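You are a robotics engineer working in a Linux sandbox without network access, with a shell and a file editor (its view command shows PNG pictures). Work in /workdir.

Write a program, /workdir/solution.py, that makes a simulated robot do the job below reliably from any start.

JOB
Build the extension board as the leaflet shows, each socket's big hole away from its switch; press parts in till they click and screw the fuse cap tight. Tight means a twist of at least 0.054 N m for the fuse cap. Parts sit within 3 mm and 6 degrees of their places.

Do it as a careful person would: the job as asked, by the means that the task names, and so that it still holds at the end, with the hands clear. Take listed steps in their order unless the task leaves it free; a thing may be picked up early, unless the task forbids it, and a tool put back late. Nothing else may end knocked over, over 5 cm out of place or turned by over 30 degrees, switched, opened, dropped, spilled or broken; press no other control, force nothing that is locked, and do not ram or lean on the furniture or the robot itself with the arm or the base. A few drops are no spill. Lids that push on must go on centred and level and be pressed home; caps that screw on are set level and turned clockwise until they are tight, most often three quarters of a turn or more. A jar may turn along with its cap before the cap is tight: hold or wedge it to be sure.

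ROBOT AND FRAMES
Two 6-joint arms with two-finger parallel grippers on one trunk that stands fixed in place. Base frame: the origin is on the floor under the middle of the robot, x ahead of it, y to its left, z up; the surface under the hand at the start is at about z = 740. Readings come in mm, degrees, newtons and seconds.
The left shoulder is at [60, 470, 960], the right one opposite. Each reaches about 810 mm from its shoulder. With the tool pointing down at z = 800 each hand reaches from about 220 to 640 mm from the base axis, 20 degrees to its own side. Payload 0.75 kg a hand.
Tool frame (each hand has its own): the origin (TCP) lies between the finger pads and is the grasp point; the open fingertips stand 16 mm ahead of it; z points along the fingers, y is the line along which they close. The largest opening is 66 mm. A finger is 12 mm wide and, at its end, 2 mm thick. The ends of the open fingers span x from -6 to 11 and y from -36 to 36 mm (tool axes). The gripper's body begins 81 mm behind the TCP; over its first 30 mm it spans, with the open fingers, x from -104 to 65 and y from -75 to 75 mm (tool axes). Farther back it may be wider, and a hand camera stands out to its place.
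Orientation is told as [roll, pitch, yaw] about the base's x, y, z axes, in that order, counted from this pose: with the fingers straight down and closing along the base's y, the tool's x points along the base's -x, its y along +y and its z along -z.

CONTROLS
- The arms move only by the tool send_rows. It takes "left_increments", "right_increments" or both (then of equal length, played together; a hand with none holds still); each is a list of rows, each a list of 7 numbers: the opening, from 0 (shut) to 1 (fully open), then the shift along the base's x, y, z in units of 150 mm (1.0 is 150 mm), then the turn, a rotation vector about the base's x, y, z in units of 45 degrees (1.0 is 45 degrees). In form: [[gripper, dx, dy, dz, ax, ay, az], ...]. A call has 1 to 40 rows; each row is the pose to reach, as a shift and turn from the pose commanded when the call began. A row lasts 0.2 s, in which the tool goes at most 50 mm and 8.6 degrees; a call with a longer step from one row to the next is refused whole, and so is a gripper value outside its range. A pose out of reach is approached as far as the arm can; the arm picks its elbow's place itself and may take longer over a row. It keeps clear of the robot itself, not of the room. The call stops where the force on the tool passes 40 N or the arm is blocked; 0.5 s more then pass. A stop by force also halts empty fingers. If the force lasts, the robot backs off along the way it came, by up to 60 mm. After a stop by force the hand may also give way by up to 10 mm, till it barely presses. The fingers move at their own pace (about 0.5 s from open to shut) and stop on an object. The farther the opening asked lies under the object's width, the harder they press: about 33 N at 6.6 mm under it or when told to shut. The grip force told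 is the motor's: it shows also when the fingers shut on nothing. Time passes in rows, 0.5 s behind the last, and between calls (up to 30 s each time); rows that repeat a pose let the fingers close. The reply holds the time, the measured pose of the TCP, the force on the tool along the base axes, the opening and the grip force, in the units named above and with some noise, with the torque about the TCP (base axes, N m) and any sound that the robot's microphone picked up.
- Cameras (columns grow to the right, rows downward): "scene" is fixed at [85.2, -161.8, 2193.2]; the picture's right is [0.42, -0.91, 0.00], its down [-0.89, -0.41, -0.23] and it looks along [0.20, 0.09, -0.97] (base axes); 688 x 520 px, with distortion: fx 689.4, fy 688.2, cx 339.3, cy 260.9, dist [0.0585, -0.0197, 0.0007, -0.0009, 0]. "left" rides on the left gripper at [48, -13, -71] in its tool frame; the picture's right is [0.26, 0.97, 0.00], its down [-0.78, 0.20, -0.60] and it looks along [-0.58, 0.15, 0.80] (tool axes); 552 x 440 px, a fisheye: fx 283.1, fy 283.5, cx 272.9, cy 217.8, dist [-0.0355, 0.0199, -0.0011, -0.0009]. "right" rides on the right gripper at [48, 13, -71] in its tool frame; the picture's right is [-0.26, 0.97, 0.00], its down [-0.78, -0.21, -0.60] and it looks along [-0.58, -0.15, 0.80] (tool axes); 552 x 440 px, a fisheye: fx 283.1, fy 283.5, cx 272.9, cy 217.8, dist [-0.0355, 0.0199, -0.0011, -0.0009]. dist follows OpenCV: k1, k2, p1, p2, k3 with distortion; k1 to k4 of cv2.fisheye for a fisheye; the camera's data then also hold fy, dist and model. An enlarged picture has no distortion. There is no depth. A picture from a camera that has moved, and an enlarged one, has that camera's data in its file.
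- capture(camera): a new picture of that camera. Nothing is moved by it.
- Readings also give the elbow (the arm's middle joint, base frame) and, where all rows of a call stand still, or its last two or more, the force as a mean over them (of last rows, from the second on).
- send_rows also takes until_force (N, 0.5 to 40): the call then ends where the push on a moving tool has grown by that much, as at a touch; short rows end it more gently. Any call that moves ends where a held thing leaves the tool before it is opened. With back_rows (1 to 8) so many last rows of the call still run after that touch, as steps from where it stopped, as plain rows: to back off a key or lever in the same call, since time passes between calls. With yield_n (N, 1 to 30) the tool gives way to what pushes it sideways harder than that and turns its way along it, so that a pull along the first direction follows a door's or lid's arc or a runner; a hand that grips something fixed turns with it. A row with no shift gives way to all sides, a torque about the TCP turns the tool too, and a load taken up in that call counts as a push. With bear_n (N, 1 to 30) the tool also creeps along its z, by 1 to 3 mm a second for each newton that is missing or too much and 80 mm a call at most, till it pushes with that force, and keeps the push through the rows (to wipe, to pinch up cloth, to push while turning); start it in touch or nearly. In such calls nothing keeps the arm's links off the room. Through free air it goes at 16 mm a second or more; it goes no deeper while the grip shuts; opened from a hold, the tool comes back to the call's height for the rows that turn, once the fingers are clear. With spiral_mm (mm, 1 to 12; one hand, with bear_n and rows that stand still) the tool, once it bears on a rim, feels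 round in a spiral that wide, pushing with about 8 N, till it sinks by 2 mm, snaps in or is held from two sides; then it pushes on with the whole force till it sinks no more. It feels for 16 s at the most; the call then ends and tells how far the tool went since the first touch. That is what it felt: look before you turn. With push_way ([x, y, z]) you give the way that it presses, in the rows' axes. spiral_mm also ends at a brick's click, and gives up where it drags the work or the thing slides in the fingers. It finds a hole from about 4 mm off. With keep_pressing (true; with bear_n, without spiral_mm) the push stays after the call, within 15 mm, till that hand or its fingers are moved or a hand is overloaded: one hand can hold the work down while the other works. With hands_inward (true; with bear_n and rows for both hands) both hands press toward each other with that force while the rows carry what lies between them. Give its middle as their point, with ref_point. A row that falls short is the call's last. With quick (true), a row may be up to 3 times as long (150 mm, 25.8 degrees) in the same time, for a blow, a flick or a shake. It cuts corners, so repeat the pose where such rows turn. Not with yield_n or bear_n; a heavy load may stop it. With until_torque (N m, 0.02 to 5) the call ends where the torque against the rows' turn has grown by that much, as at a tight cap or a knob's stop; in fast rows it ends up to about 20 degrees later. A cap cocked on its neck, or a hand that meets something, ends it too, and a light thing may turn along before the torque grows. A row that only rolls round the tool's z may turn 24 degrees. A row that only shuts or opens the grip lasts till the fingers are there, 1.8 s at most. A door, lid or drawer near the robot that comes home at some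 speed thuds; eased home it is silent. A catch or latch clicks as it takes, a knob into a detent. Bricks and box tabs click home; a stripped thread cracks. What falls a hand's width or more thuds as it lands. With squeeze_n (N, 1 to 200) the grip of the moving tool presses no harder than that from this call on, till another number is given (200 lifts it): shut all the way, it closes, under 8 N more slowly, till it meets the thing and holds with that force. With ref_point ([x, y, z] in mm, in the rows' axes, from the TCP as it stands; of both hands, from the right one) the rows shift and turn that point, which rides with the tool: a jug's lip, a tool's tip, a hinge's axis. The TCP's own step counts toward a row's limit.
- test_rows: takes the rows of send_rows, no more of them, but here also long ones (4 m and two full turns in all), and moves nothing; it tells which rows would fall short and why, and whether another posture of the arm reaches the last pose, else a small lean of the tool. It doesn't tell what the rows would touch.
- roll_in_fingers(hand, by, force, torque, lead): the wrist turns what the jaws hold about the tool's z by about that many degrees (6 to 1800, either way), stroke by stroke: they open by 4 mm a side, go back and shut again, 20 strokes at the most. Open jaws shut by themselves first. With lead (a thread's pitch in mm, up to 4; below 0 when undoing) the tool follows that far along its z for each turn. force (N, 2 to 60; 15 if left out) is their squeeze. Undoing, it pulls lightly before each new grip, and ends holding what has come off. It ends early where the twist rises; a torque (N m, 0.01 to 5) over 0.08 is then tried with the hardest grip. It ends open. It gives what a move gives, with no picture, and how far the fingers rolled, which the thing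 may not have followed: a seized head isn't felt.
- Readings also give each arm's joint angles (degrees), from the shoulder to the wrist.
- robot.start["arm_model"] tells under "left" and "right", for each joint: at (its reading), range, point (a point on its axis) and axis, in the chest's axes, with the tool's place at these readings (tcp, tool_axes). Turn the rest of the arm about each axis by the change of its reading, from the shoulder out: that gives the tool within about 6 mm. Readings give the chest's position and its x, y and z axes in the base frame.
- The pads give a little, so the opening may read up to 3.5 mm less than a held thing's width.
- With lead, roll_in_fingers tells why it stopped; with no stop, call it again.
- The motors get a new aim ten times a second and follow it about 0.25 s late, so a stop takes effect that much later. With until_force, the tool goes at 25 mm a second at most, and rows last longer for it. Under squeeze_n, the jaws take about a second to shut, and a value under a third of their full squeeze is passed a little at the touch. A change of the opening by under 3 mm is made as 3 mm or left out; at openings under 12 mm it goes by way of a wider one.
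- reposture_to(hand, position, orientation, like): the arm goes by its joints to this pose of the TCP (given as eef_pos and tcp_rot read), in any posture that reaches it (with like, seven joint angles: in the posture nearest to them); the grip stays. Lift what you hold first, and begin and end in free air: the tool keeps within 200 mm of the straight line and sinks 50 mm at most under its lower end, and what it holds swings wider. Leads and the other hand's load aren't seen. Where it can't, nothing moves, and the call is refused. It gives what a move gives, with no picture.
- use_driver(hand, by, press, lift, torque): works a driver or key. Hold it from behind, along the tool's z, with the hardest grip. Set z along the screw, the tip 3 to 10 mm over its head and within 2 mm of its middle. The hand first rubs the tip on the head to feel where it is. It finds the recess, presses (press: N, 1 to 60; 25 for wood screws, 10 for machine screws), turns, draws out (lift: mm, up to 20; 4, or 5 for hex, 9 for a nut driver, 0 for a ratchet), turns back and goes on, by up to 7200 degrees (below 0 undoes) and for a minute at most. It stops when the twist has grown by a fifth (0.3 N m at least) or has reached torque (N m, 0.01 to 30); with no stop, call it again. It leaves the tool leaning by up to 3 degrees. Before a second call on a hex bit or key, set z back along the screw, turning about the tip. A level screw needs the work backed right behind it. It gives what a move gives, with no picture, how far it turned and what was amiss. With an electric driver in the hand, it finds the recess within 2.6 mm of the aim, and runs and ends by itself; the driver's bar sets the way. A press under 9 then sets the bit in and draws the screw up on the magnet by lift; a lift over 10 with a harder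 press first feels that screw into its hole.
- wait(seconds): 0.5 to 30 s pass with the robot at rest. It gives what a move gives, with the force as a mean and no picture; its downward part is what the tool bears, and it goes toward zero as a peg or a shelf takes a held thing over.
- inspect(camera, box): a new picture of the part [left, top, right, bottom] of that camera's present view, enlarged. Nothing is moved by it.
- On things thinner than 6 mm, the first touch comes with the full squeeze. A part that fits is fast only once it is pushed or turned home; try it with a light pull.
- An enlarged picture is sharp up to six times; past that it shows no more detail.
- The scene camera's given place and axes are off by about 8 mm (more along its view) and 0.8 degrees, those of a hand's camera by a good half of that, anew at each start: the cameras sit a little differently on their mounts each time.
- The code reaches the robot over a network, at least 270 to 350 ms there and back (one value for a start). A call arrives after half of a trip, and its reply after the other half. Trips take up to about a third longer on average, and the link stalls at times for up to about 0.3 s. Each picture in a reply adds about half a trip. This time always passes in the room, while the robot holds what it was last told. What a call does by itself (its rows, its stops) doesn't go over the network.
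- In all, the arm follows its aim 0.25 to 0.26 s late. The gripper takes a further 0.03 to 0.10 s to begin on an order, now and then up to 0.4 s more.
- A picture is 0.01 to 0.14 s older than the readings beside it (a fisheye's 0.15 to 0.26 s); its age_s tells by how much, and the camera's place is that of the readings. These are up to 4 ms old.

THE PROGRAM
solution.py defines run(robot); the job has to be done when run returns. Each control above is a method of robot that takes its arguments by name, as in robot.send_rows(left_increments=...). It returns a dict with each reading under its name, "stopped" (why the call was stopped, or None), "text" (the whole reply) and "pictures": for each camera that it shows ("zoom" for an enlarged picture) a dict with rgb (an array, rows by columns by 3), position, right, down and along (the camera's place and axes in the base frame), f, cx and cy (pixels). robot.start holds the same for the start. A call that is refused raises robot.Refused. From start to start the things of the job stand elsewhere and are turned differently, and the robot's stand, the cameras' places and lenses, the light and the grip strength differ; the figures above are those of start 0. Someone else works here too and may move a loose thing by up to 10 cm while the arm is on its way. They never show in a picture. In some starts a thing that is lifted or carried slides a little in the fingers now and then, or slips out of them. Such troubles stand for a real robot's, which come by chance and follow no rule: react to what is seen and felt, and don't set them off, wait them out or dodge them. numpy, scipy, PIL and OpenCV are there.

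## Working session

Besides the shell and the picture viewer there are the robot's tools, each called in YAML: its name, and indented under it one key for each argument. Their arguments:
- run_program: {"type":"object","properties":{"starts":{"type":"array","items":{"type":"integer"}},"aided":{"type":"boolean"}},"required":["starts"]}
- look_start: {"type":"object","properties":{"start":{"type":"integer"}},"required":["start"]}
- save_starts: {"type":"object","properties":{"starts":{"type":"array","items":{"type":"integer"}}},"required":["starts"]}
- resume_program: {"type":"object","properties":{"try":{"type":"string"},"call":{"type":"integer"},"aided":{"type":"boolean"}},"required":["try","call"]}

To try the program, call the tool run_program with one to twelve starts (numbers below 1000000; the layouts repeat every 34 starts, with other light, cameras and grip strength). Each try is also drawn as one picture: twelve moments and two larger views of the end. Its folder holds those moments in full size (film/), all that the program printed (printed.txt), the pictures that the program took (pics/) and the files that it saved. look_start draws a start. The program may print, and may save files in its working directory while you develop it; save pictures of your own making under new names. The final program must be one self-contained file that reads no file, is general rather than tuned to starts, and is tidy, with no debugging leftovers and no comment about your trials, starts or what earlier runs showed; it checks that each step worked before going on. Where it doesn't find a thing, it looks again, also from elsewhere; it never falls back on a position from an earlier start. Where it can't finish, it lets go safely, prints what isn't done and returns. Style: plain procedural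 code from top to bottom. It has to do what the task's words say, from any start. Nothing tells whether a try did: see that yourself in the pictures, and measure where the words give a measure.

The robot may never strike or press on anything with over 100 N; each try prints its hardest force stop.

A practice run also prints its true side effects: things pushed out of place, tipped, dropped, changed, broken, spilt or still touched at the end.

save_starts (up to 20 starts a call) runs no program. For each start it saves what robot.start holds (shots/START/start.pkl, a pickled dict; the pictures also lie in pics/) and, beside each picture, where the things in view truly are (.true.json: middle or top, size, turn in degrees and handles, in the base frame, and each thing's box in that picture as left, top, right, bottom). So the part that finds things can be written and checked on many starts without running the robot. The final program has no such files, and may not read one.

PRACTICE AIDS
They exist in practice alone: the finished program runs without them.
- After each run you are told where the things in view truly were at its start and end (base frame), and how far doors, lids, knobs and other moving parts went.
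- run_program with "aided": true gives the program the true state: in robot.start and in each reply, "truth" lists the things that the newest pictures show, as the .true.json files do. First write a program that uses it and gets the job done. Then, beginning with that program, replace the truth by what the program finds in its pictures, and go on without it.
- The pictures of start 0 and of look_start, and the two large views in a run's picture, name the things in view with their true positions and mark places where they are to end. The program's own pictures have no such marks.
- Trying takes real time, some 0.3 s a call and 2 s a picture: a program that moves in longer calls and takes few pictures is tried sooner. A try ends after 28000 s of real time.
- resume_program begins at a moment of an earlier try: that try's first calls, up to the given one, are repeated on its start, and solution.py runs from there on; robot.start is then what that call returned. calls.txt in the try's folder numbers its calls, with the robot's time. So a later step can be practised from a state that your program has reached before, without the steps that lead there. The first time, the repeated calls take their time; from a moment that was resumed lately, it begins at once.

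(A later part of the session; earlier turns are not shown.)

View /workdir/v/m6.png

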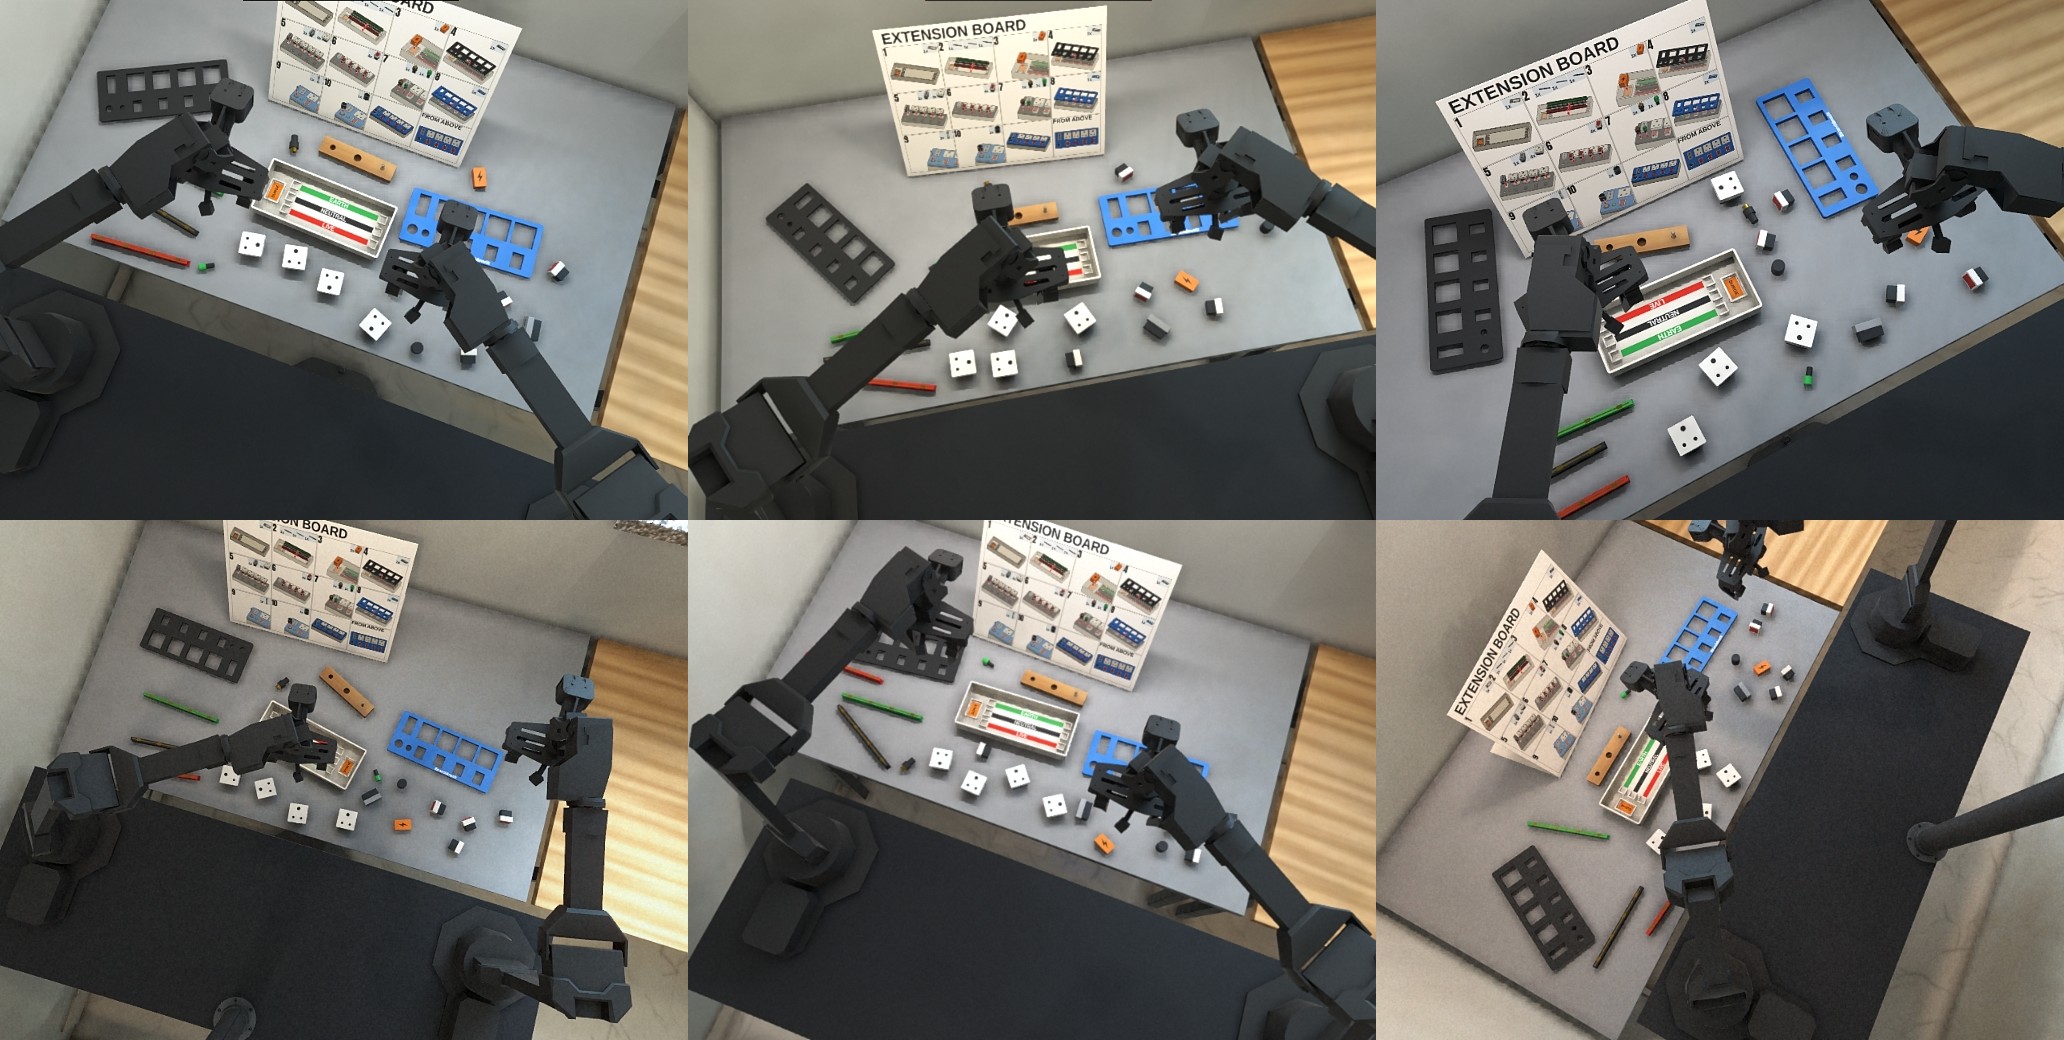

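```bash
cd /workdir; cat > solution.py <<'EOF'
import numpy as np, time, pickle
from PIL import Image
def run(robot):
    print([a for a in dir(robot) if not a.startswith('_')])
    s=robot.start
    print(s.keys())
    if 'truth' in s: 
        print(s['truth'])
    out=[]
    boxes=[[270,0,390,90],[370,20,500,118],[270,55,390,145],[370,80,500,178],[260,160,420,280],[440,260,530,345],[340,150,430,215]]
    for b in boxes:
        t=time.time()
        r=robot.inspect(camera='scene',box=b)
        p=r['pictures']
        print(b,time.time()-t,r['time_s'] if 'time_s' in r else None,{k:{kk:(vv if kk!='rgb' else vv.shape) for kk,vv in v.items()} for k,v in p.items()})
    print(r['text'])
    r=robot.capture(camera='left')
    print(r['text'],r.keys(),r['pictures'].keys())
    rows=[[1,0,0,0.05*i,0,0,0] for i in range(1,5)]
    t=time.time()
    r=robot.send_rows(left_increments=rows)
    print(time.time()-t,r['text'],r.keys(),r['pictures'].keys())
    r=robot.test_rows(left_increments=[[1,2,0,0,0,0,0]])
    print(r)
EOF
```

```text
(no output)
```

run_program:
  starts: [0]
  aided: true

```text
start 0: the program ran to its end; ended at 5 s after 10 calls; force stops 0; side effects: none; picture: runs/003_start0/film.png
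truly, at the start (base frame, mm): board shell middle [438.0, 24.0, 757.0], turned -91.0 degrees; earth rail middle [377.0, 322.0, 748.0], turned -67.0 degrees; neutral rail middle [305.0, 364.0, 748.0], turned 87.0 degrees; live rail middle [247.0, 272.0, 748.0], turned 89.0 degrees; surge guard middle [242.0, -253.0, 748.0], turned 26.0 degrees; grid frame middle [564.0, 444.0, 746.0], turned -69.0 degrees; socket module middle [594.0, 174.0, 754.0], turned 115.0 degrees; switch module middle [458.0, -195.0, 751.0], turned 3.0 degrees; socket module middle [311.0, 103.0, 754.0], turned -75.0 degrees; switch module middle [285.0, -402.0, 751.0], turned 12.0 degrees; socket module middle [333.0, 35.0, 754.0], turned 176.0 degrees; switch module middle [342.0, -306.0, 751.0], turned 134.0 degrees; socket module middle [325.0, -158.0, 754.0], turned 103.0 degrees; switch module middle [387.0, -382.0, 751.0], turned -23.0 degrees; charging module middle [303.0, -91.0, 751.0], turned -168.0 degrees; pilot lamp middle [556.0, 267.0, 747.0], turned 33.0 degrees
truly, at the end (base frame, mm): board shell middle [438.0, 24.0, 757.0], turned -91.0 degrees; earth rail middle [377.0, 322.0, 748.0], turned -67.0 degrees; neutral rail middle [305.0, 364.0, 748.0], turned 87.0 degrees; live rail middle [247.0, 272.0, 748.0], turned 89.0 degrees; cartridge fuse middle [596.0, -76.0, 760.0], turned -77.0 degrees; surge guard middle [242.0, -253.0, 748.0], turned 26.0 degrees; grid frame middle [564.0, 444.0, 746.0], turned -69.0 degrees; socket module middle [594.0, 174.0, 754.0], turned 115.0 degrees; switch module middle [458.0, -195.0, 751.0], turned 3.0 degrees; socket module middle [311.0, 103.0, 754.0], turned -75.0 degrees; switch module middle [285.0, -402.0, 751.0], turned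 12.0 degrees; socket module middle [333.0, 35.0, 754.0], turned 176.0 degrees; switch module middle [342.0, -306.0, 751.0], turned 134.0 degrees; socket module middle [325.0, -158.0, 754.0], turned 103.0 degrees; switch module middle [387.0, -382.0, 751.0], turned -23.0 degrees; charging module middle [303.0, -91.0, 751.0], turned -168.0 degrees
eaches the last pose from here)', 'left hand would fall short': 'row 1 (row 1: the arm is stretched; short by 174.0 mm and 0.0 degrees; no clear posture reaches the last pose from here)', 'truth': [{'name': 'board shell', 'centre': [438.0, 24.0, 757.0], 'size': [268.0, 112.0, 34.0], 'yaw': -91.0, 'tilt': 0, 'foot_top_z': [740.0, 774.0]}, {'name': 'earth rail', 'centre': [377.0, 322.0, 748.0], 'size': [200.0, 12.0, 16.0], 'yaw': -67.0, 'tilt': 0, 'foot_top_z': [740.0, 756.0]}, {'name': 'neutral rail', 'centre': [305.0, 364.0, 748.0], 'size': [200.0, 12.0, 16.0], 'yaw': 87.0, 'tilt': 0, 'foot_top_z': [740.0, 756.0]}, {'name': 'live rail', 'centre': [247.0, 272.0, 748.0], 'size': [200.0, 12.0, 16.0], 'yaw': 89.0, 'tilt': 0, 'foot_top_z': [740.0, 756.0]}, {'name': 'cartridge fuse', 'centre': [596.0, -76.0, 760.0], 'size': [6.0, 6.0, 32.0], 'yaw': -77.0, 'tilt': 0, 'foot_top_z': [744.0, 776.0]}, {'name': 'surge guard', 'centre': [242.0, -253.0, 748.0], 'size': [24.0, 40.0, 16.0], 'yaw': 26.0, 'tilt': 0, 'foot_top_z': [740.0, 756.0]}, {'name': 'grid frame', 'centre': [564.0, 444.0, 746.0], 'size': [268.0, 112.0, 11.0], 'yaw': -69.0, 'tilt': 0, 'foot_top_z': [740.0, 751.0]}, {'name': 'socket module', 'centre': [594.0, 174.0, 754.0], 'size': [44.0, 45.0, 28.0], 'yaw': 115.0, 'tilt': 0, 'foot_top_z': [740.0, 768.0]}, {'name': 'switch module', 'centre': [458.0, -195.0, 751.0], 'size': [22.0, 30.0, 28.0], 'yaw': 3.0, 'tilt': 82, 'foot_top_z':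 [738.0, 763.0]}, {'name': 'socket module', 'centre': [311.0, 103.0, 754.0], 'size': [44.0, 45.0, 28.0], 'yaw': -75.0, 'tilt': 0, 'foot_top_z': [740.0, 768.0]}, {'name': 'switch module', 'centre': [285.0, -402.0, 751.0], 'size': [22.0, 30.0, 28.0], 'yaw': 12.0, 'tilt': 82, 'foot_top_z': [738.0, 763.0]}, {'name': 'socket module', 'centre': [333.0, 35.0, 754.0], 'size': [44.0, 45.0, 28.0], 'yaw': 176.0, 'tilt': 0, 'foot_top_z': [740.0, 768.0]}, {'name': 'switch module', 'centre': [342.0, -306.0, 751.0], 'size': [22.0, 30.0, 28.0], 'yaw': 134.0, 'tilt': 82, 'foot_top_z': [738.0, 763.0]}, {'name': 'socket module', 'centre': [325.0, -158.0, 754.0], 'size': [44.0, 45.0, 28.0], 'yaw': 103.0, 'tilt': 0, 'foot_top_z': [740.0, 768.0]}, {'name': 'switch module', 'centre': [387.0, -382.0, 751.0], 'size': [22.0, 30.0, 28.0], 'yaw': -23.0, 'tilt': 82, 'foot_top_z': [738.0, 763.0]}, {'name': 'charging module', 'centre': [303.0, -91.0, 751.0], 'size': [22.0, 45.0, 28.0], 'yaw': -168.0, 'tilt': 82, 'foot_top_z': [738.0, 763.0]}], 'pictures': {}}
```

```bash
cd /workdir; ls runs/003_start0 runs/003_start0/*/; cut -c1-900 runs/003_start0/printed.txt; cat runs/003_start0/calls.txt
```

```text
runs/003_start0:
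calls.txt
film
film.png
pics
printed.txt
solution.py

runs/003_start0/film/:
00_0s.png
01_0s.png
02_0s.png
03_5s.png
04_5s.png
05_5s.png
06_5s.png
07_5s.png
08_5s.png
09_5s.png
10_5s.png
11_5s.png

runs/003_start0/pics/:
000_left.json
000_left.png
000_right.json
000_right.png
000_scene.json
000_scene.png
001_zoom.json
001_zoom.png
002_zoom.json
002_zoom.png
003_zoom.json
003_zoom.png
004_zoom.json
004_zoom.png
005_zoom.json
005_zoom.png
006_zoom.json
006_zoom.png
007_zoom.json
007_zoom.png
008_left.json
008_left.png
['Refused', 'start']
dict_keys(['stopped', 'text', 'time_s', 'left_eef_pos', 'left_tcp_rot', 'left_wrist_force', 'left_moment', 'left_opening', 'left_gripper_force', 'left_joint angles', 'left_elbow', 'right_eef_pos', 'right_tcp_rot', 'right_wrist_force', 'right_moment', 'right_opening', 'right_gripper_force', 'right_joint angles', 'right_elbow', 'chest position', 'chest axes', 'truth', 'pictures', 'arm_model'])
[{'name': 'board shell', 'centre': [438.0, 24.0, 757.0], 'size': [268.0, 112.0, 34.0], 'yaw': -91.0, 'tilt': 0, 'foot_top_z': [740.0, 774.0]}, {'name': 'earth rail', 'centre': [377.0, 322.0, 748.0], 'size': [200.0, 12.0, 16.0], 'yaw': -67.0, 'tilt': 0, 'foot_top_z': [740.0, 756.0]}, {'name': 'neutral rail', 'centre': [305.0, 364.0, 748.0], 'size': [200.0, 12.0, 16.0], 'yaw': 87.0, 'tilt': 0, 'foot_top_z': [740.0, 756.0]}, {'name': 'live rail', 'centre': [247.0, 272.0, 748.0], 'size': [200.0, 12.0, 16.0], 'yaw': 89.0, 'tilt': 0, 'foot_top_z': [740.0, 756.0]}, {'name': 'surge guard', 'centre': [242.0, -253.0, 748.0], 'size': [24.0, 40.0, 16.0], 'yaw': 26.0, 'tilt': 0, 'foot_top_z': [740.0, 756.0]}, {'name': 'grid frame', 'centre': [564.0, 444.0, 746.0], 'size': [268.0, 112.0, 11.0], 'yaw': -69.0, 'tilt': 0, 'foot_top_z': [740.0, 751.0]}, {'name': 'socket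 module', 'centre': [594.0, 174.0, 7
[270, 0, 390, 90] 0.5118966102600098 None {'zoom': {'position': array([  85.2, -161.8, 2193.2]), 'right': array([ 0.4179, -0.9085,  0.    ]), 'down': array([-0.8851, -0.4072, -0.2253]), 'along': array([ 0.2046,  0.0941, -0.9743]), 'f': 3968.3, 'cx': 396.8, 'cy': 1495.7, 'age_s': 0.044, 'rgb': (516, 688, 3)}}
[370, 20, 500, 118] 0.5008785724639893 None {'zoom': {'position': array([  85.2, -161.8, 2193.2]), 'right': array([ 0.4179, -0.9085,  0.    ]), 'down': array([-0.8851, -0.4072, -0.2253]), 'along': array([ 0.2046,  0.0941, -0.9743]), 'f': 3653.2, 'cx': -161.0, 'cy': 1270.9, 'age_s': 0.03, 'rgb': (516, 688, 3)}}
[270, 55, 390, 145] 0.5116164684295654 None {'zoom': {'position': array([  85.2, -161.8, 2193.2]), 'right': array([ 0.4179, -0.9085,  0.    ]), 'down': array([-0.8851, -0.4072, -0.2253]), 'along': array([ 0.2046,  0.0941, -0.9743]), 'f': 3960.2, 'cx': 396.9, 'cy': 1180.5, 'age_s': 0.025, 'rgb': (516, 688, 3)}}
[370, 80, 500, 178] 0.5266046524047852 None {'zoom': {'position': array([  85.2, -161.8, 2193.2]), 'right': array([ 0.4179, -0.9085,  0.    ]), 'down': array([-0.8851, -0.4072, -0.2253]), 'along': array([ 0.2046,  0.0941, -0.9743]), 'f': 3638.1, 'cx': -159.6, 'cy': 952.8, 'age_s': 0.044, 'rgb': (516, 688, 3)}}
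[260, 160, 420, 280] 0.5989570617675781 None {'zoom': {'position': array([  85.2, -161.8, 2193.2]), 'right': array([ 0.4179, -0.9085,  0.    ]), 'down': array([-0.8851, -0.4072, -0.2253]), 'along': array([ 0.2046,  0.0941, -0.9743]), 'f': 2960.2, 'cx': 340.8, 'cy': 433.6, 'age_s': 0.04, 'rgb': (516, 688, 3)}}
[440, 260, 530, 345] 0.5082128047943115 None {'zoom': {'position': array([  85.2, -161.8, 2193.2]), 'right': array([ 0.4179, -0.9085,  0.    ]), 'down': array([-0.8851, -0.4072, -0.2253]), 'along': array([ 0.2046,  0.0941, -0.9743]), 'f': 4182.5, 'cx': -537.4, 'cy': 5.8, 'age_s': 0.025, 'rgb': (516, 688, 3)}}
[340, 150, 430, 215] 0.5110907554626465 None {'zoom': {'position': array([  85.2, -161.8, 2193.2]), 'right': array([ 0.4179, -0.9085,  0.    ]), 'down': array([-0.8851, -0.4072, -0.2253]), 'along': array([ 0.2046,  0.0941, -0.9743]), 'f': 5276.8, 'cx': -5.7, 'cy': 858.4, 'age_s': 0.054, 'rgb': (516, 688, 3)}}
7.65 times; it has an f, cx and cy of its own
taken dict_keys(['stopped', 'text', 'taken', 'truth', 'pictures']) dict_keys(['left'])
0.6900091171264648 time_s: 4.9
left_eef_pos: [383.3, 164.3, 1012.0]
left_tcp_rot: [1.2, 1.1, -0.2]
left_wrist_force: [-2.4, 2.5, -3.0]
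left_moment: [-0.1, -0.05, -0.04]
left_opening: 66.1
left_gripper_force: 0.1
left_joint angles: [43.4, 18.4, 0.0, 74.3, 0.0, 89.0, 43.2]
left_elbow: [170.0, 366.1, 1226.1]
right_eef_pos: [314.5, -159.9, 1080.1]
right_tcp_rot: [-0.8, 0.6, 0.2]
right_wrist_force: [0.0, 0.1, 0.2]
right_moment: [-0.01, -0.01, 0.01]
right_opening: 66.1
right_gripper_force: 0.1
right_joint angles: [50.6, 9.1, 0.0, 74.6, 0.0, 97.3, 50.4]
right_elbow: [126.9, -388.0, 1246.8]
left joints allow a turn about the tool's z of: [210.0, -130.0]
chest position: [0.1, 0.0, 960.0]
chest axes: [[1.0, 0.0, 0.0], [0.0, 1.0, 0.0], [0.0, 0.0, 1.0]] dict_keys(['stopped', 'text', 'time_s', 'left_eef_pos', 'left_tcp_rot', 'left_wrist_force', 'left_moment', 'left_opening', 'left_gripper_force', 'left_joint angles', 'left_elbow', 'right_eef_pos', 'right_tcp_rot', 'right_wrist_force', 'right_moment', 'right_opening', 'right_gripper_force', 'right_joint angles', 'right_elbow', "left joints allow a turn about the tool's z of", 'chest position', 'chest axes', 'truth', 'pictures']) dict_keys([])
{'stopped': None, 'text': 'left hand would fall short: row 1 (row 1: the arm is stretched; short by 174.0 mm and 0.0 degrees; no clear posture reaches the last pose from here)', 'left hand would fall short': 'row 1 (row 1: the arm is stretched; short by 174.0 mm and 0.0 degrees; no clear posture reaches the last pose from here)', 'truth': [{'name': 'board shell', 'centre': [438.0, 24.0, 757.0], 'size': [268.0, 112.0, 34.0], 'yaw': -91.0, 'tilt': 0, 'foot_top_z': [740.0, 774.0]}, {'name': 'earth rail', 'centre': [377.0, 322.0, 748.0], 'size': [200.0, 12.0, 16.0], 'yaw': -67.0, 'tilt': 0, 'foot_top_z': [740.0, 756.0]}, {'name': 'neutral rail', 'centre': [305.0, 364.0, 748.0], 'size': [200.0, 12.0, 16.0], 'yaw': 87.0, 'tilt': 0, 'foot_top_z':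 [740.0, 756.0]}, {'name': 'live rail', 'centre': [247.0, 272.0, 748.0], 'size': [200.0, 12.0, 16.0], 'yaw': 89.0, 'tilt': 0, 'foot_top_z': [740.0, 756
1 0.2 s inspect
2 0.6 s inspect
3 1.0 s inspect
4 1.5 s inspect
5 1.9 s inspect
6 2.3 s inspect
7 2.7 s inspect
8 3.2 s capture
9 4.9 s send_rows
10 5.2 s test_rows
```

```bash
cd /workdir; cat > mont.py <<'EOF'
import sys
from PIL import Image, ImageDraw
def mont(files,out,cols=2,scale=1.0,label=True):
    ims=[Image.open(f).convert('RGB') for f in files]
    ims=[i.resize((int(i.width*scale),int(i.height*scale)),Image.LANCZOS) if scale!=1 else i for i in ims]
    w=max(i.width for i in ims);h=max(i.height for i in ims)
    rows=(len(ims)+cols-1)//cols
    M=Image.new('RGB',(w*cols,h*rows))
    for j,im in enumerate(ims):
        if label: ImageDraw.Draw(im).text((3,3),files[j].split('/')[-1],fill=(255,255,0))
        M.paste(im,((j%cols)*w,(j//cols)*h))
    M.save(out)
if __name__=='__main__':
    mont(sys.argv[4:],sys.argv[1],int(sys.argv[2]),float(sys.argv[3]))
EOF
python3 mont.py v/a.png 2 1.3 runs/003_start0/pics/00[1-4]_zoom.png; python3 mont.py v/b.png 3 1 runs/003_start0/pics/00[5-7]_zoom.png
```

```text
(no output)
```

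View /workdir/v/a.png

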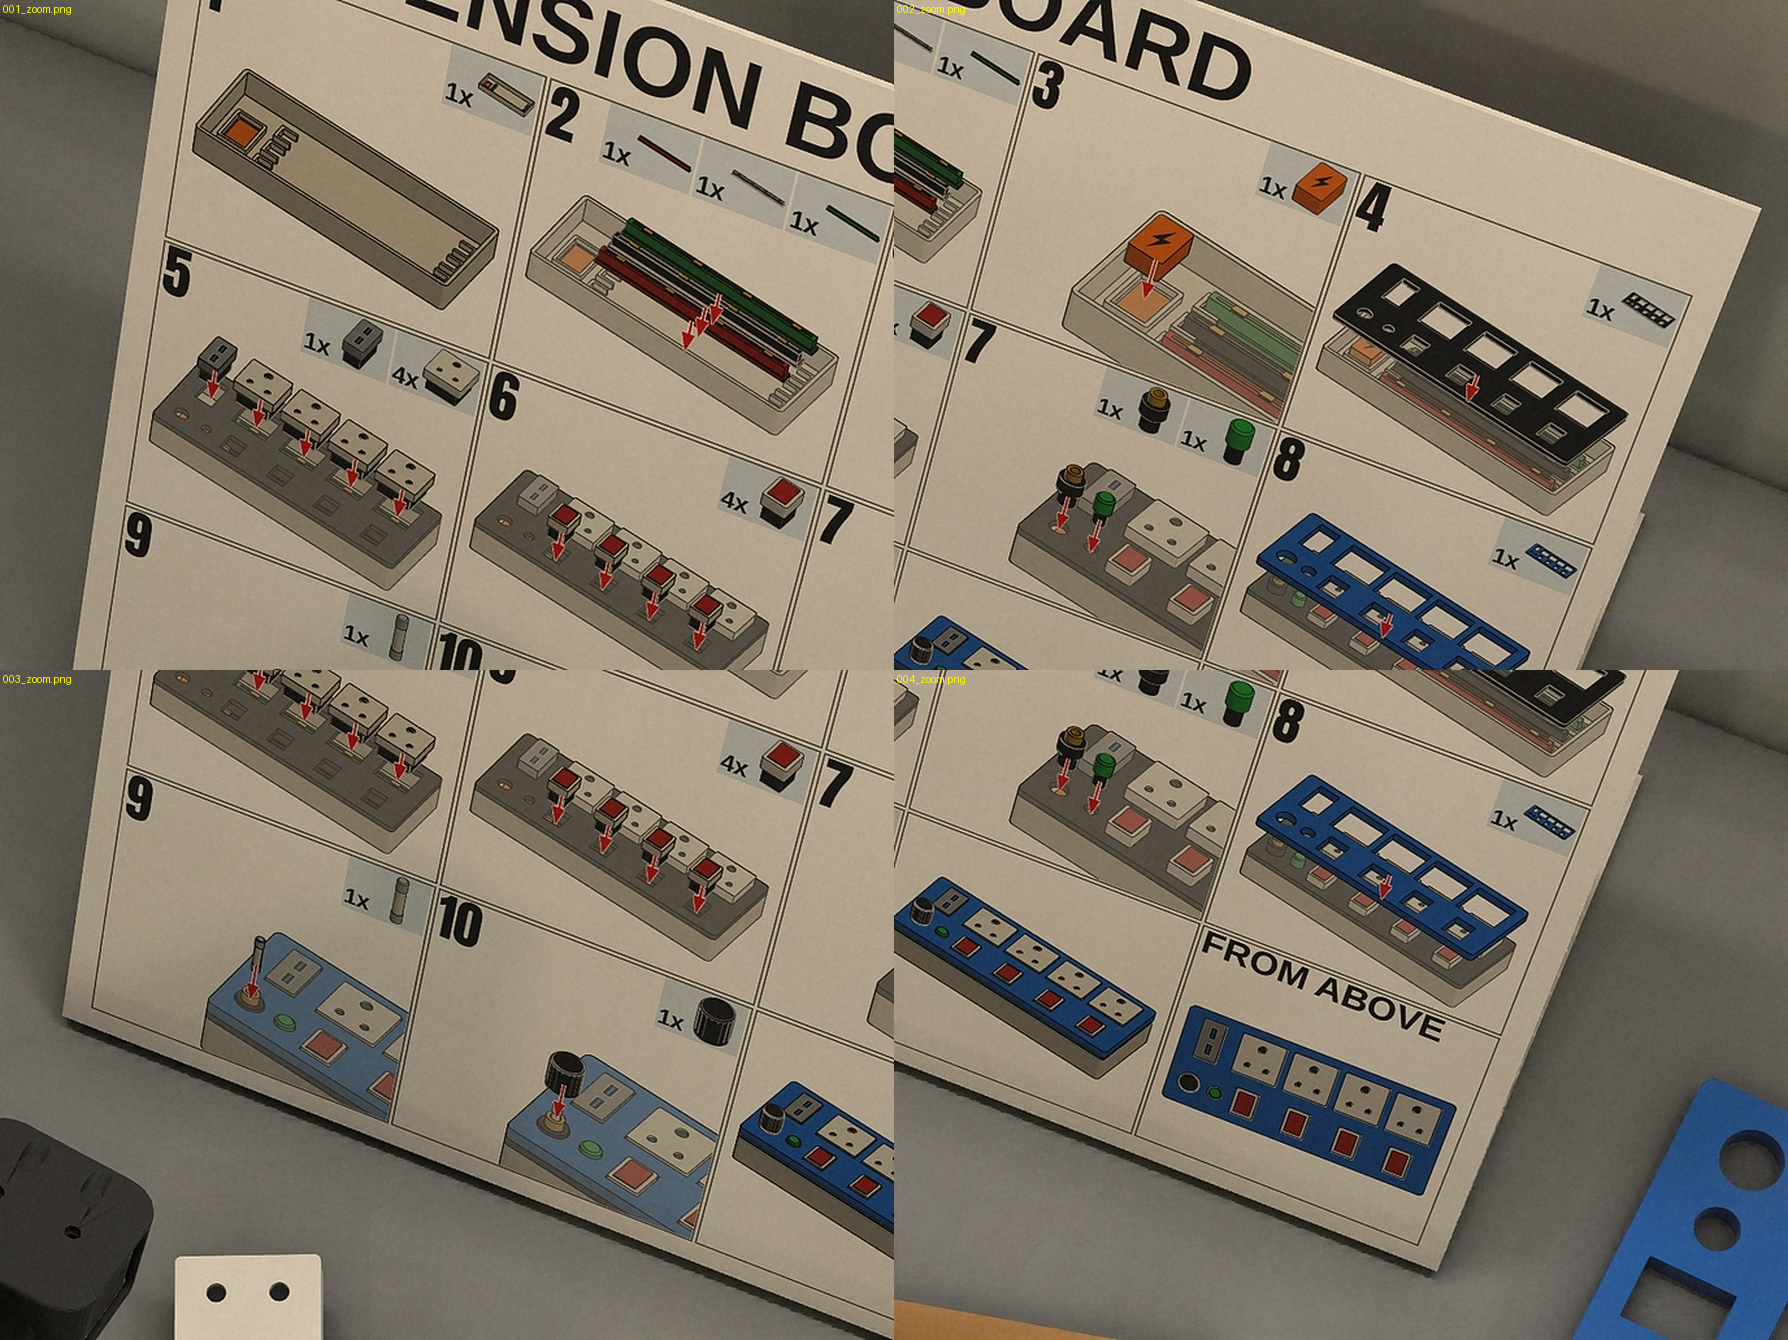

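View /workdir/v/b.png

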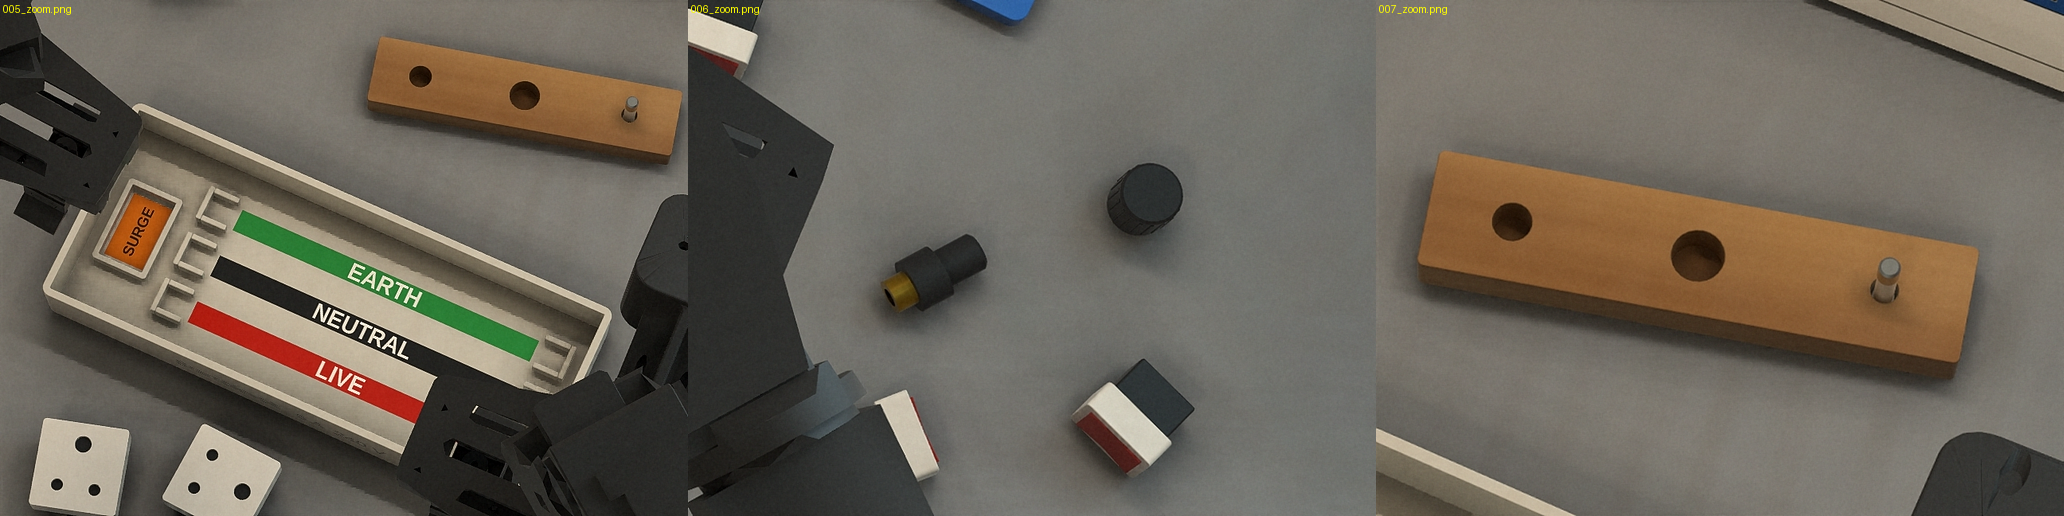

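View /workdir/runs/003_start0/film.png

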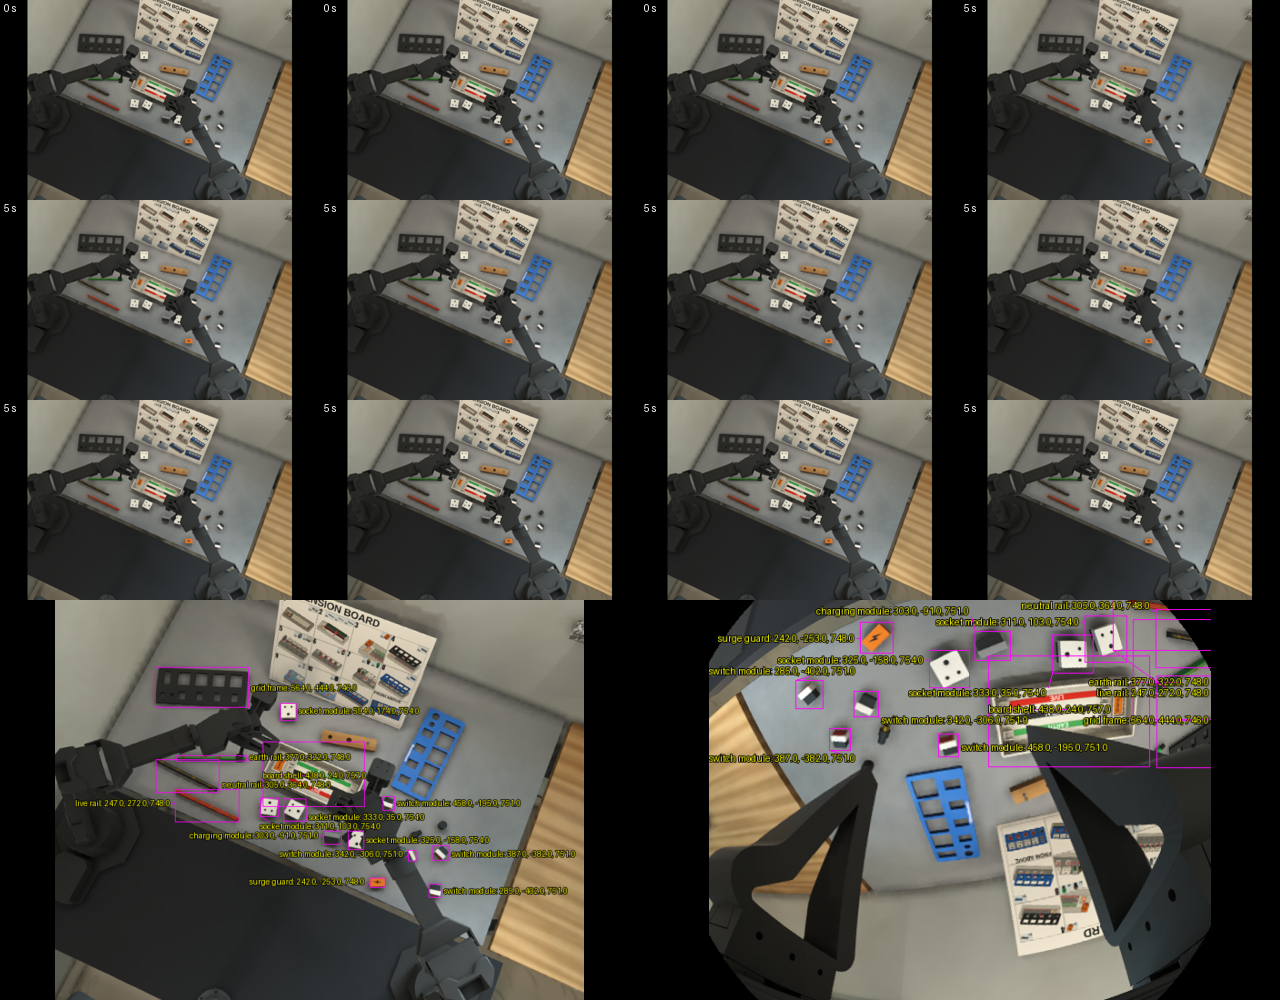

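```bash
cd /workdir; python3 -c "
import json,pickle
import numpy as np
R={}
for i in range(34):
    seen={}
    for c in ['scene','left','right']:
        t=json.load(open(f'shots/{i}/pics/000_{c}.true.json'))
        for th in t['things']:
            seen[(th['name'],tuple(th['centre']))]=th
    sh=[v for k,v in seen.items() if k[0]=='board shell']
    fr=[v for k,v in seen.items() if k[0]=='grid frame']
    print(i,[(s['centre'][:2],s['yaw']) for s in sh],[(s['centre'][:2],s['yaw']) for s in fr],end=';  ')
    if i%2: print()
    for k,v in seen.items(): R.setdefault(k[0],[]).append(v['centre'][:2]+[v['yaw']])
for k,v in R.items():
    v=np.array(v); dl=np.hypot(v[:,0]-60,v[:,1]-470); dr=np.hypot(v[:,0]-60,v[:,1]+470); d=np.minimum(dl,dr)
    print(k,len(v),v.min(0),v.max(0),'dist',d.min().round(),d.max().round())
s=pickle.load(open('shots/5/start.pkl','rb')); print(s['arm_model'])
"
```

```text
0 [([438.0, 24.0], -91.0)] [([564.0, 444.0], -69.0)];  1 [([385.0, 230.0], -90.0)] [([445.0, 535.0], -90.0)];  
2 [([435.0, 130.0], -90.0)] [([608.0, 495.0], -80.0)];  3 [([485.0, 180.0], -90.0)] [([551.0, 573.0], 84.0)];  
4 [([431.0, 94.0], -88.0)] [([502.0, 407.0], -95.0)];  5 [([485.0, 180.0], -90.0)] [([582.0, 590.0], -97.0)];  
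6 [([484.0, 135.0], -93.0)] [([613.0, 536.0], -63.0)];  7 [([435.0, 30.0], -90.0)] [([562.0, 414.0], -142.0)];  
8 [([449.0, 159.0], 87.0)] [([651.0, 450.0], -17.0)];  9 [([414.0, 37.0], 78.0)] [([585.0, 389.0], 85.0)];  
10 [([494.0, 226.0], -88.0)] [([578.0, 546.0], -84.0)];  11 [([444.0, 120.0], -89.0)] [([493.0, 514.0], -25.0)];  
12 [([396.0, 15.0], -88.0)] [([507.0, 354.0], 108.0)];  13 [([445.0, 57.0], -91.0)] [([527.0, 412.0], -94.0)];  
14 [([446.0, 128.0], -89.0)] [([516.0, 466.0], -82.0)];  15 [([441.0, 254.0], -88.0)] [([563.0, 621.0], 53.0)];  
16 [([487.0, 171.0], -90.0)] [([581.0, 536.0], 65.0)];  17 [([503.0, 178.0], -90.0)] [([632.0, 537.0], -18.0)];  
18 [([435.0, 130.0], -90.0)] [([572.0, 458.0], -109.0)];  19 [([438.0, 19.0], -91.0)] [([566.0, 339.0], 84.0)];  
20 [([444.0, 45.0], -95.0)] [([650.0, 294.0], 9.0)];  21 [([444.0, 163.0], -88.0)] [([521.0, 486.0], 58.0)];  
22 [([439.0, 207.0], -90.0)] [([624.0, 533.0], 102.0)];  23 [([420.0, 108.0], -92.0)] [([559.0, 429.0], -96.0)];  
24 [([461.0, 238.0], 88.0)] [([703.0, 516.0], -152.0)];  25 [([435.0, 180.0], -90.0)] [([478.0, 509.0], -97.0)];  
26 [([438.0, 185.0], -88.0)] [([548.0, 499.0], -166.0)];  27 [([439.0, 92.0], -87.0)] [([525.0, 482.0], -95.0)];  
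28 [([444.0, 40.0], 90.0)] [([465.0, 359.0], -94.0)];  29 [([490.0, 97.0], -91.0)] [([670.0, 423.0], 34.0)];  
30 [([439.0, 66.0], -89.0)] [([670.0, 428.0], -4.0)];  31 [([435.0, 180.0], -90.0)] [([467.0, 482.0], -90.0)];  
32 [([435.0, 30.0], -90.0)] [([519.0, 366.0], 83.0)];  33 [([451.0, 16.0], -90.0)] [([526.0, 341.0], 88.0)];  
board shell 34 [385.  15. -95.] [503. 254.  90.] dist 404.0 599.0
earth rail 34 [ 355.  218. -162.] [551. 592. 104.] dist 301.0 494.0
neutral rail 34 [ 256.  320. -120.] [590. 546.  92.] dist 208.0 546.0
live rail 34 [ 237.  265. -106.] [481. 666.  93.] dist 185.0 464.0
surge guard 34 [ 242. -447. -169.] [657. 113. 176.] dist 185.0 721.0
grid frame 34 [ 445.  294. -166.] [703. 621. 108.] dist 390.0 645.0
socket module 136 [ 221. -281. -178.] [620. 406. 180.] dist 199.0 708.0
switch module 136 [ 224. -485. -177.] [692. 272. 179.] dist 183.0 720.0
charging module 34 [ 245. -365. -173.] [467.  93. 180.] dist 232.0 579.0
pilot lamp 19 [ 248.  -63. -178.] [624. 387. 176.] dist 267.0 665.0
cartridge fuse 15 [ 491.  -72. -117.] [614. 177. -78.] dist 521.0 688.0
{'left': {'at': [15.89, 16.08, 0.0, 80.26, 0.01, 84.62, 15.73], 'range': [[-175.0, 175.0], [-104.0, 70.0], [0.0, 0.0], [2.0, 178.0], [-175.0, 175.0], [-105.0, 126.0], [-175.0, 175.0]], 'point': [[60.0, 470.0, -48.1], [60.0, 470.0, 0.0], [60.0, 470.0, 0.0], [194.9, 431.6, 271.8], [386.1, 377.2, 249.7], [481.7, 350.0, 238.7], [480.0, 350.4, 133.9]], 'axis': [[0.0, 0.0, -1.0], [0.2738, 0.9618, 0.0], [0.0, 0.0, 0.0], [0.2738, 0.9618, 0.0], [-0.9559, 0.2721, 0.1104], [0.2737, 0.9618, -0.0002], [0.0162, -0.0044, 0.9999]], 'slides': [False, False, False, False, False, False, False], 'tcp': [478.6, 350.8, 38.9], 'tool_axes': [[-0.9999, 0.0019, 0.0154], [0.002, 1.0, 0.0043], [-0.0154, 0.0043, -0.9999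]]}, 'right': {'at': [53.09, 22.01, 0.0, 75.78, 0.09, 83.19, 52.76], 'range': [[-175.0, 175.0], [-104.0, 70.0], [0.0, 0.0], [2.0, 178.0], [-175.0, 175.0], [-105.0, 126.0], [-175.0, 175.0]], 'point': [[60.0, -470.0, -48.0], [60.0, -470.0, 0.0], [60.0, -470.0, 0.0], [160.7, -336.0, 255.8], [279.7, -177.5, 228.7], [339.2, -98.3, 215.2], [338.0, -99.6, 110.5]], 'axis': [[0.0, 0.0, 1.0], [-0.7995, 0.6006, 0.0], [0.0, 0.0, 0.0], [-0.7995, 0.6006, 0.0], [0.5951, 0.7922, -0.1354], [-0.7994, 0.6008, 0.0015], [-0.0114, -0.0126, -0.9999]], 'slides': [False, False, False, False, False, False, False], 'tcp': [337.0, -100.8, 15.5], 'tool_axes': [[-0.9999, -0.0047, 0.0107], [-0.0048, 0.9999, -0.0126], [-0.0106, -0.0126, -0.9999]]}}
```

```bash
cd /workdir; mkdir -p dev; cat > dev/kin0.py <<'EOF'
import numpy as np
from scipy.spatial.transform import Rotation
D=np.pi/180
R0=np.diag([-1.,1,-1])
def rot(v): return Rotation.from_rotvec(v).as_matrix()
def rotvec(R): return Rotation.from_matrix(R).as_rotvec()
def Rx(a): return rot([a*D,0,0])
def Ry(a): return rot([0,a*D,0])
def Rz(a): return rot([0,0,a*D])
def pose(R=np.eye(3),p=(0,0,0)):
    T=np.eye(4);T[:3,:3]=R;T[:3,3]=p;return T
def inv(T): return pose(T[:3,:3].T,-T[:3,:3].T@T[:3,3])
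def read_pose(r,h):
    a=r[h+'_tcp_rot']
    return pose(Rz(a[2])@Ry(a[1])@Rx(a[0])@R0,r[h+'_eef_pos'])
def fk_model(m,q,chest):
    T=np.eye(4)
    for i in range(7):
        a=np.array(m['axis'][i]);p=np.array(m['point'][i])
        if not a.any(): continue
        R=rot(a/np.linalg.norm(a)*(q[i]-m['at'][i])*D)
        T=T@pose(R,p-R@p)
    return pose(np.eye(3),chest)@T@pose(np.array(m['tool_axes']).T,m['tcp'])
EOF
python3 -c "
import sys;sys.path.insert(0,'dev')
from kin0 import *
import pickle
np.set_printoptions(precision=3,suppress=True)
for s in (0,5):
  S=pickle.load(open(f'shots/{s}/start.pkl','rb'))
  for h in ('left','right'):
    m=S['arm_model'][h]
    print(h);print(fk_model(m,[0]*7,[0,0,0]))
    T=np.eye(4)
    for i in range(7):
        a=np.array(m['axis'][i]);p=np.array(m['point'][i])
        if not a.any(): continue
        if s==0: print(i,T[:3,:3]@a,T[:3,:3]@p+T[:3,3])
        R=rot(a/np.linalg.norm(a)*(0-m['at'][i])*D)
        T=T@pose(R,p-R@p)
"
```

```text
left
[[  1.      0.001  -0.001 119.513]
 [ -0.001   1.     -0.    469.971]
 [  0.001   0.      1.    799.684]
 [  0.      0.      0.      1.   ]]
0 [ 0.  0. -1.] [ 60. 470. -48.]
1 [-0.  1.  0.] [ 60. 470.   0.]
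3 [-0.  1. -0.] [119.573 469.931 299.972]
4 [-0. -0. -1.] [119.581 470.006 499.933]
5 [-0.  1.  0.] [119.629 470.007 599.954]
6 [-0.  0. -1.] [119.603 469.987 704.671]
right
[[   1.      -0.001   -0.001  119.529]
 [   0.001    1.       0.    -469.997]
 [   0.001   -0.       1.     799.733]
 [   0.       0.       0.       1.   ]]
0 [0. 0. 1.] [  60. -470.  -48.]
1 [0. 1. 0.] [  60. -470.    0.]
3 [ 0.  1. -0.] [ 119.526 -470.005  299.99 ]
4 [0. 0. 1.] [ 119.581 -470.022  500.065]
5 [ 0.  1. -0.] [ 119.548 -469.985  600.006]
6 [-0.  0.  1.] [ 119.51  -470.054  704.72 ]
left
[[  1.      0.001  -0.001 119.31 ]
 [ -0.001   1.     -0.    469.982]
 [  0.001  -0.      1.    799.854]
 [  0.      0.      0.      1.   ]]
right
[[   1.      -0.001   -0.001  119.341]
 [   0.001    1.       0.    -469.963]
 [   0.001    0.       1.     799.723]
 [   0.       0.       0.       1.   ]]
```

```bash
cd /workdir; cat >> dev/kin0.py <<'EOF'

SH={'left':np.array([60,470,960.]),'right':np.array([60,-470,960.])}
L1=np.hypot(59.55,300);A1=np.degrees(np.arctan2(59.55,300));L2=300;L3=199.8
LO=np.array([-175,-104,2,-175,-105,-175.]);HI=np.array([175,70,178,175,126,175.])
def fk(h,q):
    R=Rz(q[0])@Ry(q[1]);p=SH[h]+R@[59.55,0,300]
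    R=R@Ry(q[2]);p=p+R@[0,0,L2]
    R=R@Rz(q[3])@Ry(q[4])@Rz(q[5])
    return pose(R,p+R@[0,0,L3])
def wrap(a): return (a+180)%360-180
def ik(h,T,flip=False):
    w=T[:3,3]-T[:3,2]*L3-SH[h]
    q1=np.degrees(np.arctan2(w[1],w[0]));r=np.hypot(w[0],w[1]);d=np.linalg.norm(w)
    c=(d*d-L1*L1-L2*L2)/(2*L1*L2)
    if abs(c)>1: return None
    e=np.degrees(np.arccos(c))
    q2=np.degrees(np.arctan2(r,w[2])-np.arctan2(L2*np.sin(e*D),L1+L2*np.cos(e*D)))-A1
    q3=e+A1
    M=(Rz(q1)@Ry(q2+q3)).T@T[:3,:3]
    q5=np.degrees(np.arccos(np.clip(M[2,2],-1,1)));q4=np.degrees(np.arctan2(M[1,2],M[0,2]));q6=np.degrees(np.arctan2(M[2,1],-M[2,0]))
    if flip: q4,q5,q6=wrap(q4+180),-q5,wrap(q6+180)
    return np.array([q1,q2,q3,q4,q5,q6])
def read_q(r,h):
    a=r[h+'_joint angles'];s=-1 if h=='left' else 1
    return np.array([s*a[0],a[1],a[3],s*a[4],a[5],s*a[6]])
def down(x,y,z,yaw=0,tilt=0):
    return pose(Rz(yaw)@Ry(tilt)@R0,(x,y,z))
class Arm:
    def __init__(s,robot):
        s.robot=robot;s.r=robot.start;s.cmd={h:read_pose(s.r,h) for h in SH};s.g={h:1.0 for h in SH};s.log=[]
    def row(s,h,T):
        c=s.cmd[h]
        return [s.g[h],*((T[:3,3]-c[:3,3])/150),*(rotvec(T[:3,:3]@c[:3,:3].T)/D/45)]
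    def send(s,h,Ts,**kw):
        for i in range(0,len(Ts),40):
            part=Ts[i:i+40]
            s.r=s.robot.send_rows(**{h+'_increments':[[float(x) for x in s.row(h,T)] for T in part]},**kw)
            s.cmd[h]=part[-1]
            s.log.append((h,[T.copy() for T in part],{k:v for k,v in s.r.items() if k not in('pictures','truth')},kw))
            if s.r['stopped']: print('STOP',s.r['stopped']);break
        return s.r
    def line(s,h,T,step=35,turn=7,hold=0,**kw):
        c=s.cmd[h];v=rotvec(T[:3,:3]@c[:3,:3].T);d=T[:3,3]-c[:3,3]
        n=max(1,int(np.ceil(max(np.linalg.norm(d)/step,np.linalg.norm(v)/D/turn))))
        return s.send(h,[pose(rot(v*k/n)@c[:3,:3],c[:3,3]+d*k/n) for k in range(1,n+1)]+[T]*hold,**kw)
EOF
cat > dev/e1.py <<'EOF'
import pickle,time
def run(robot):
    A=Arm(robot);rng=np.random.default_rng(0)
    t=time.time()
    for h,T0 in (('right',down(380,-150,900,30)),('left',down(400,150,880,-20,-30))):
        A.line(h,T0)
        for ax in range(3):
            for d in [1,2,3,4,6,8,10,14,12,10,8,6,4,2,0]:
                T=T0.copy();T[ax,3]+=d;A.line(h,T)
        A.r=robot.wait(seconds=3);A.log.append((h,[A.cmd[h]],{k:v for k,v in A.r.items() if k not in('pictures','truth')},{}))
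        for k in range(25):
            T=pose(rot(rng.normal(size=3)*8*D)@T0[:3,:3],T0[:3,3]+rng.normal(size=3)*[30,30,20])
            A.line(h,T)
        A.line(h,down(300,330 if h=='left' else -330,1000))
    print(time.time()-t,len(A.log))
    pickle.dump(A.log,open('log.pkl','wb'))
EOF
cat dev/kin0.py dev/e1.py > solution.py
```

```text
(no output)
```

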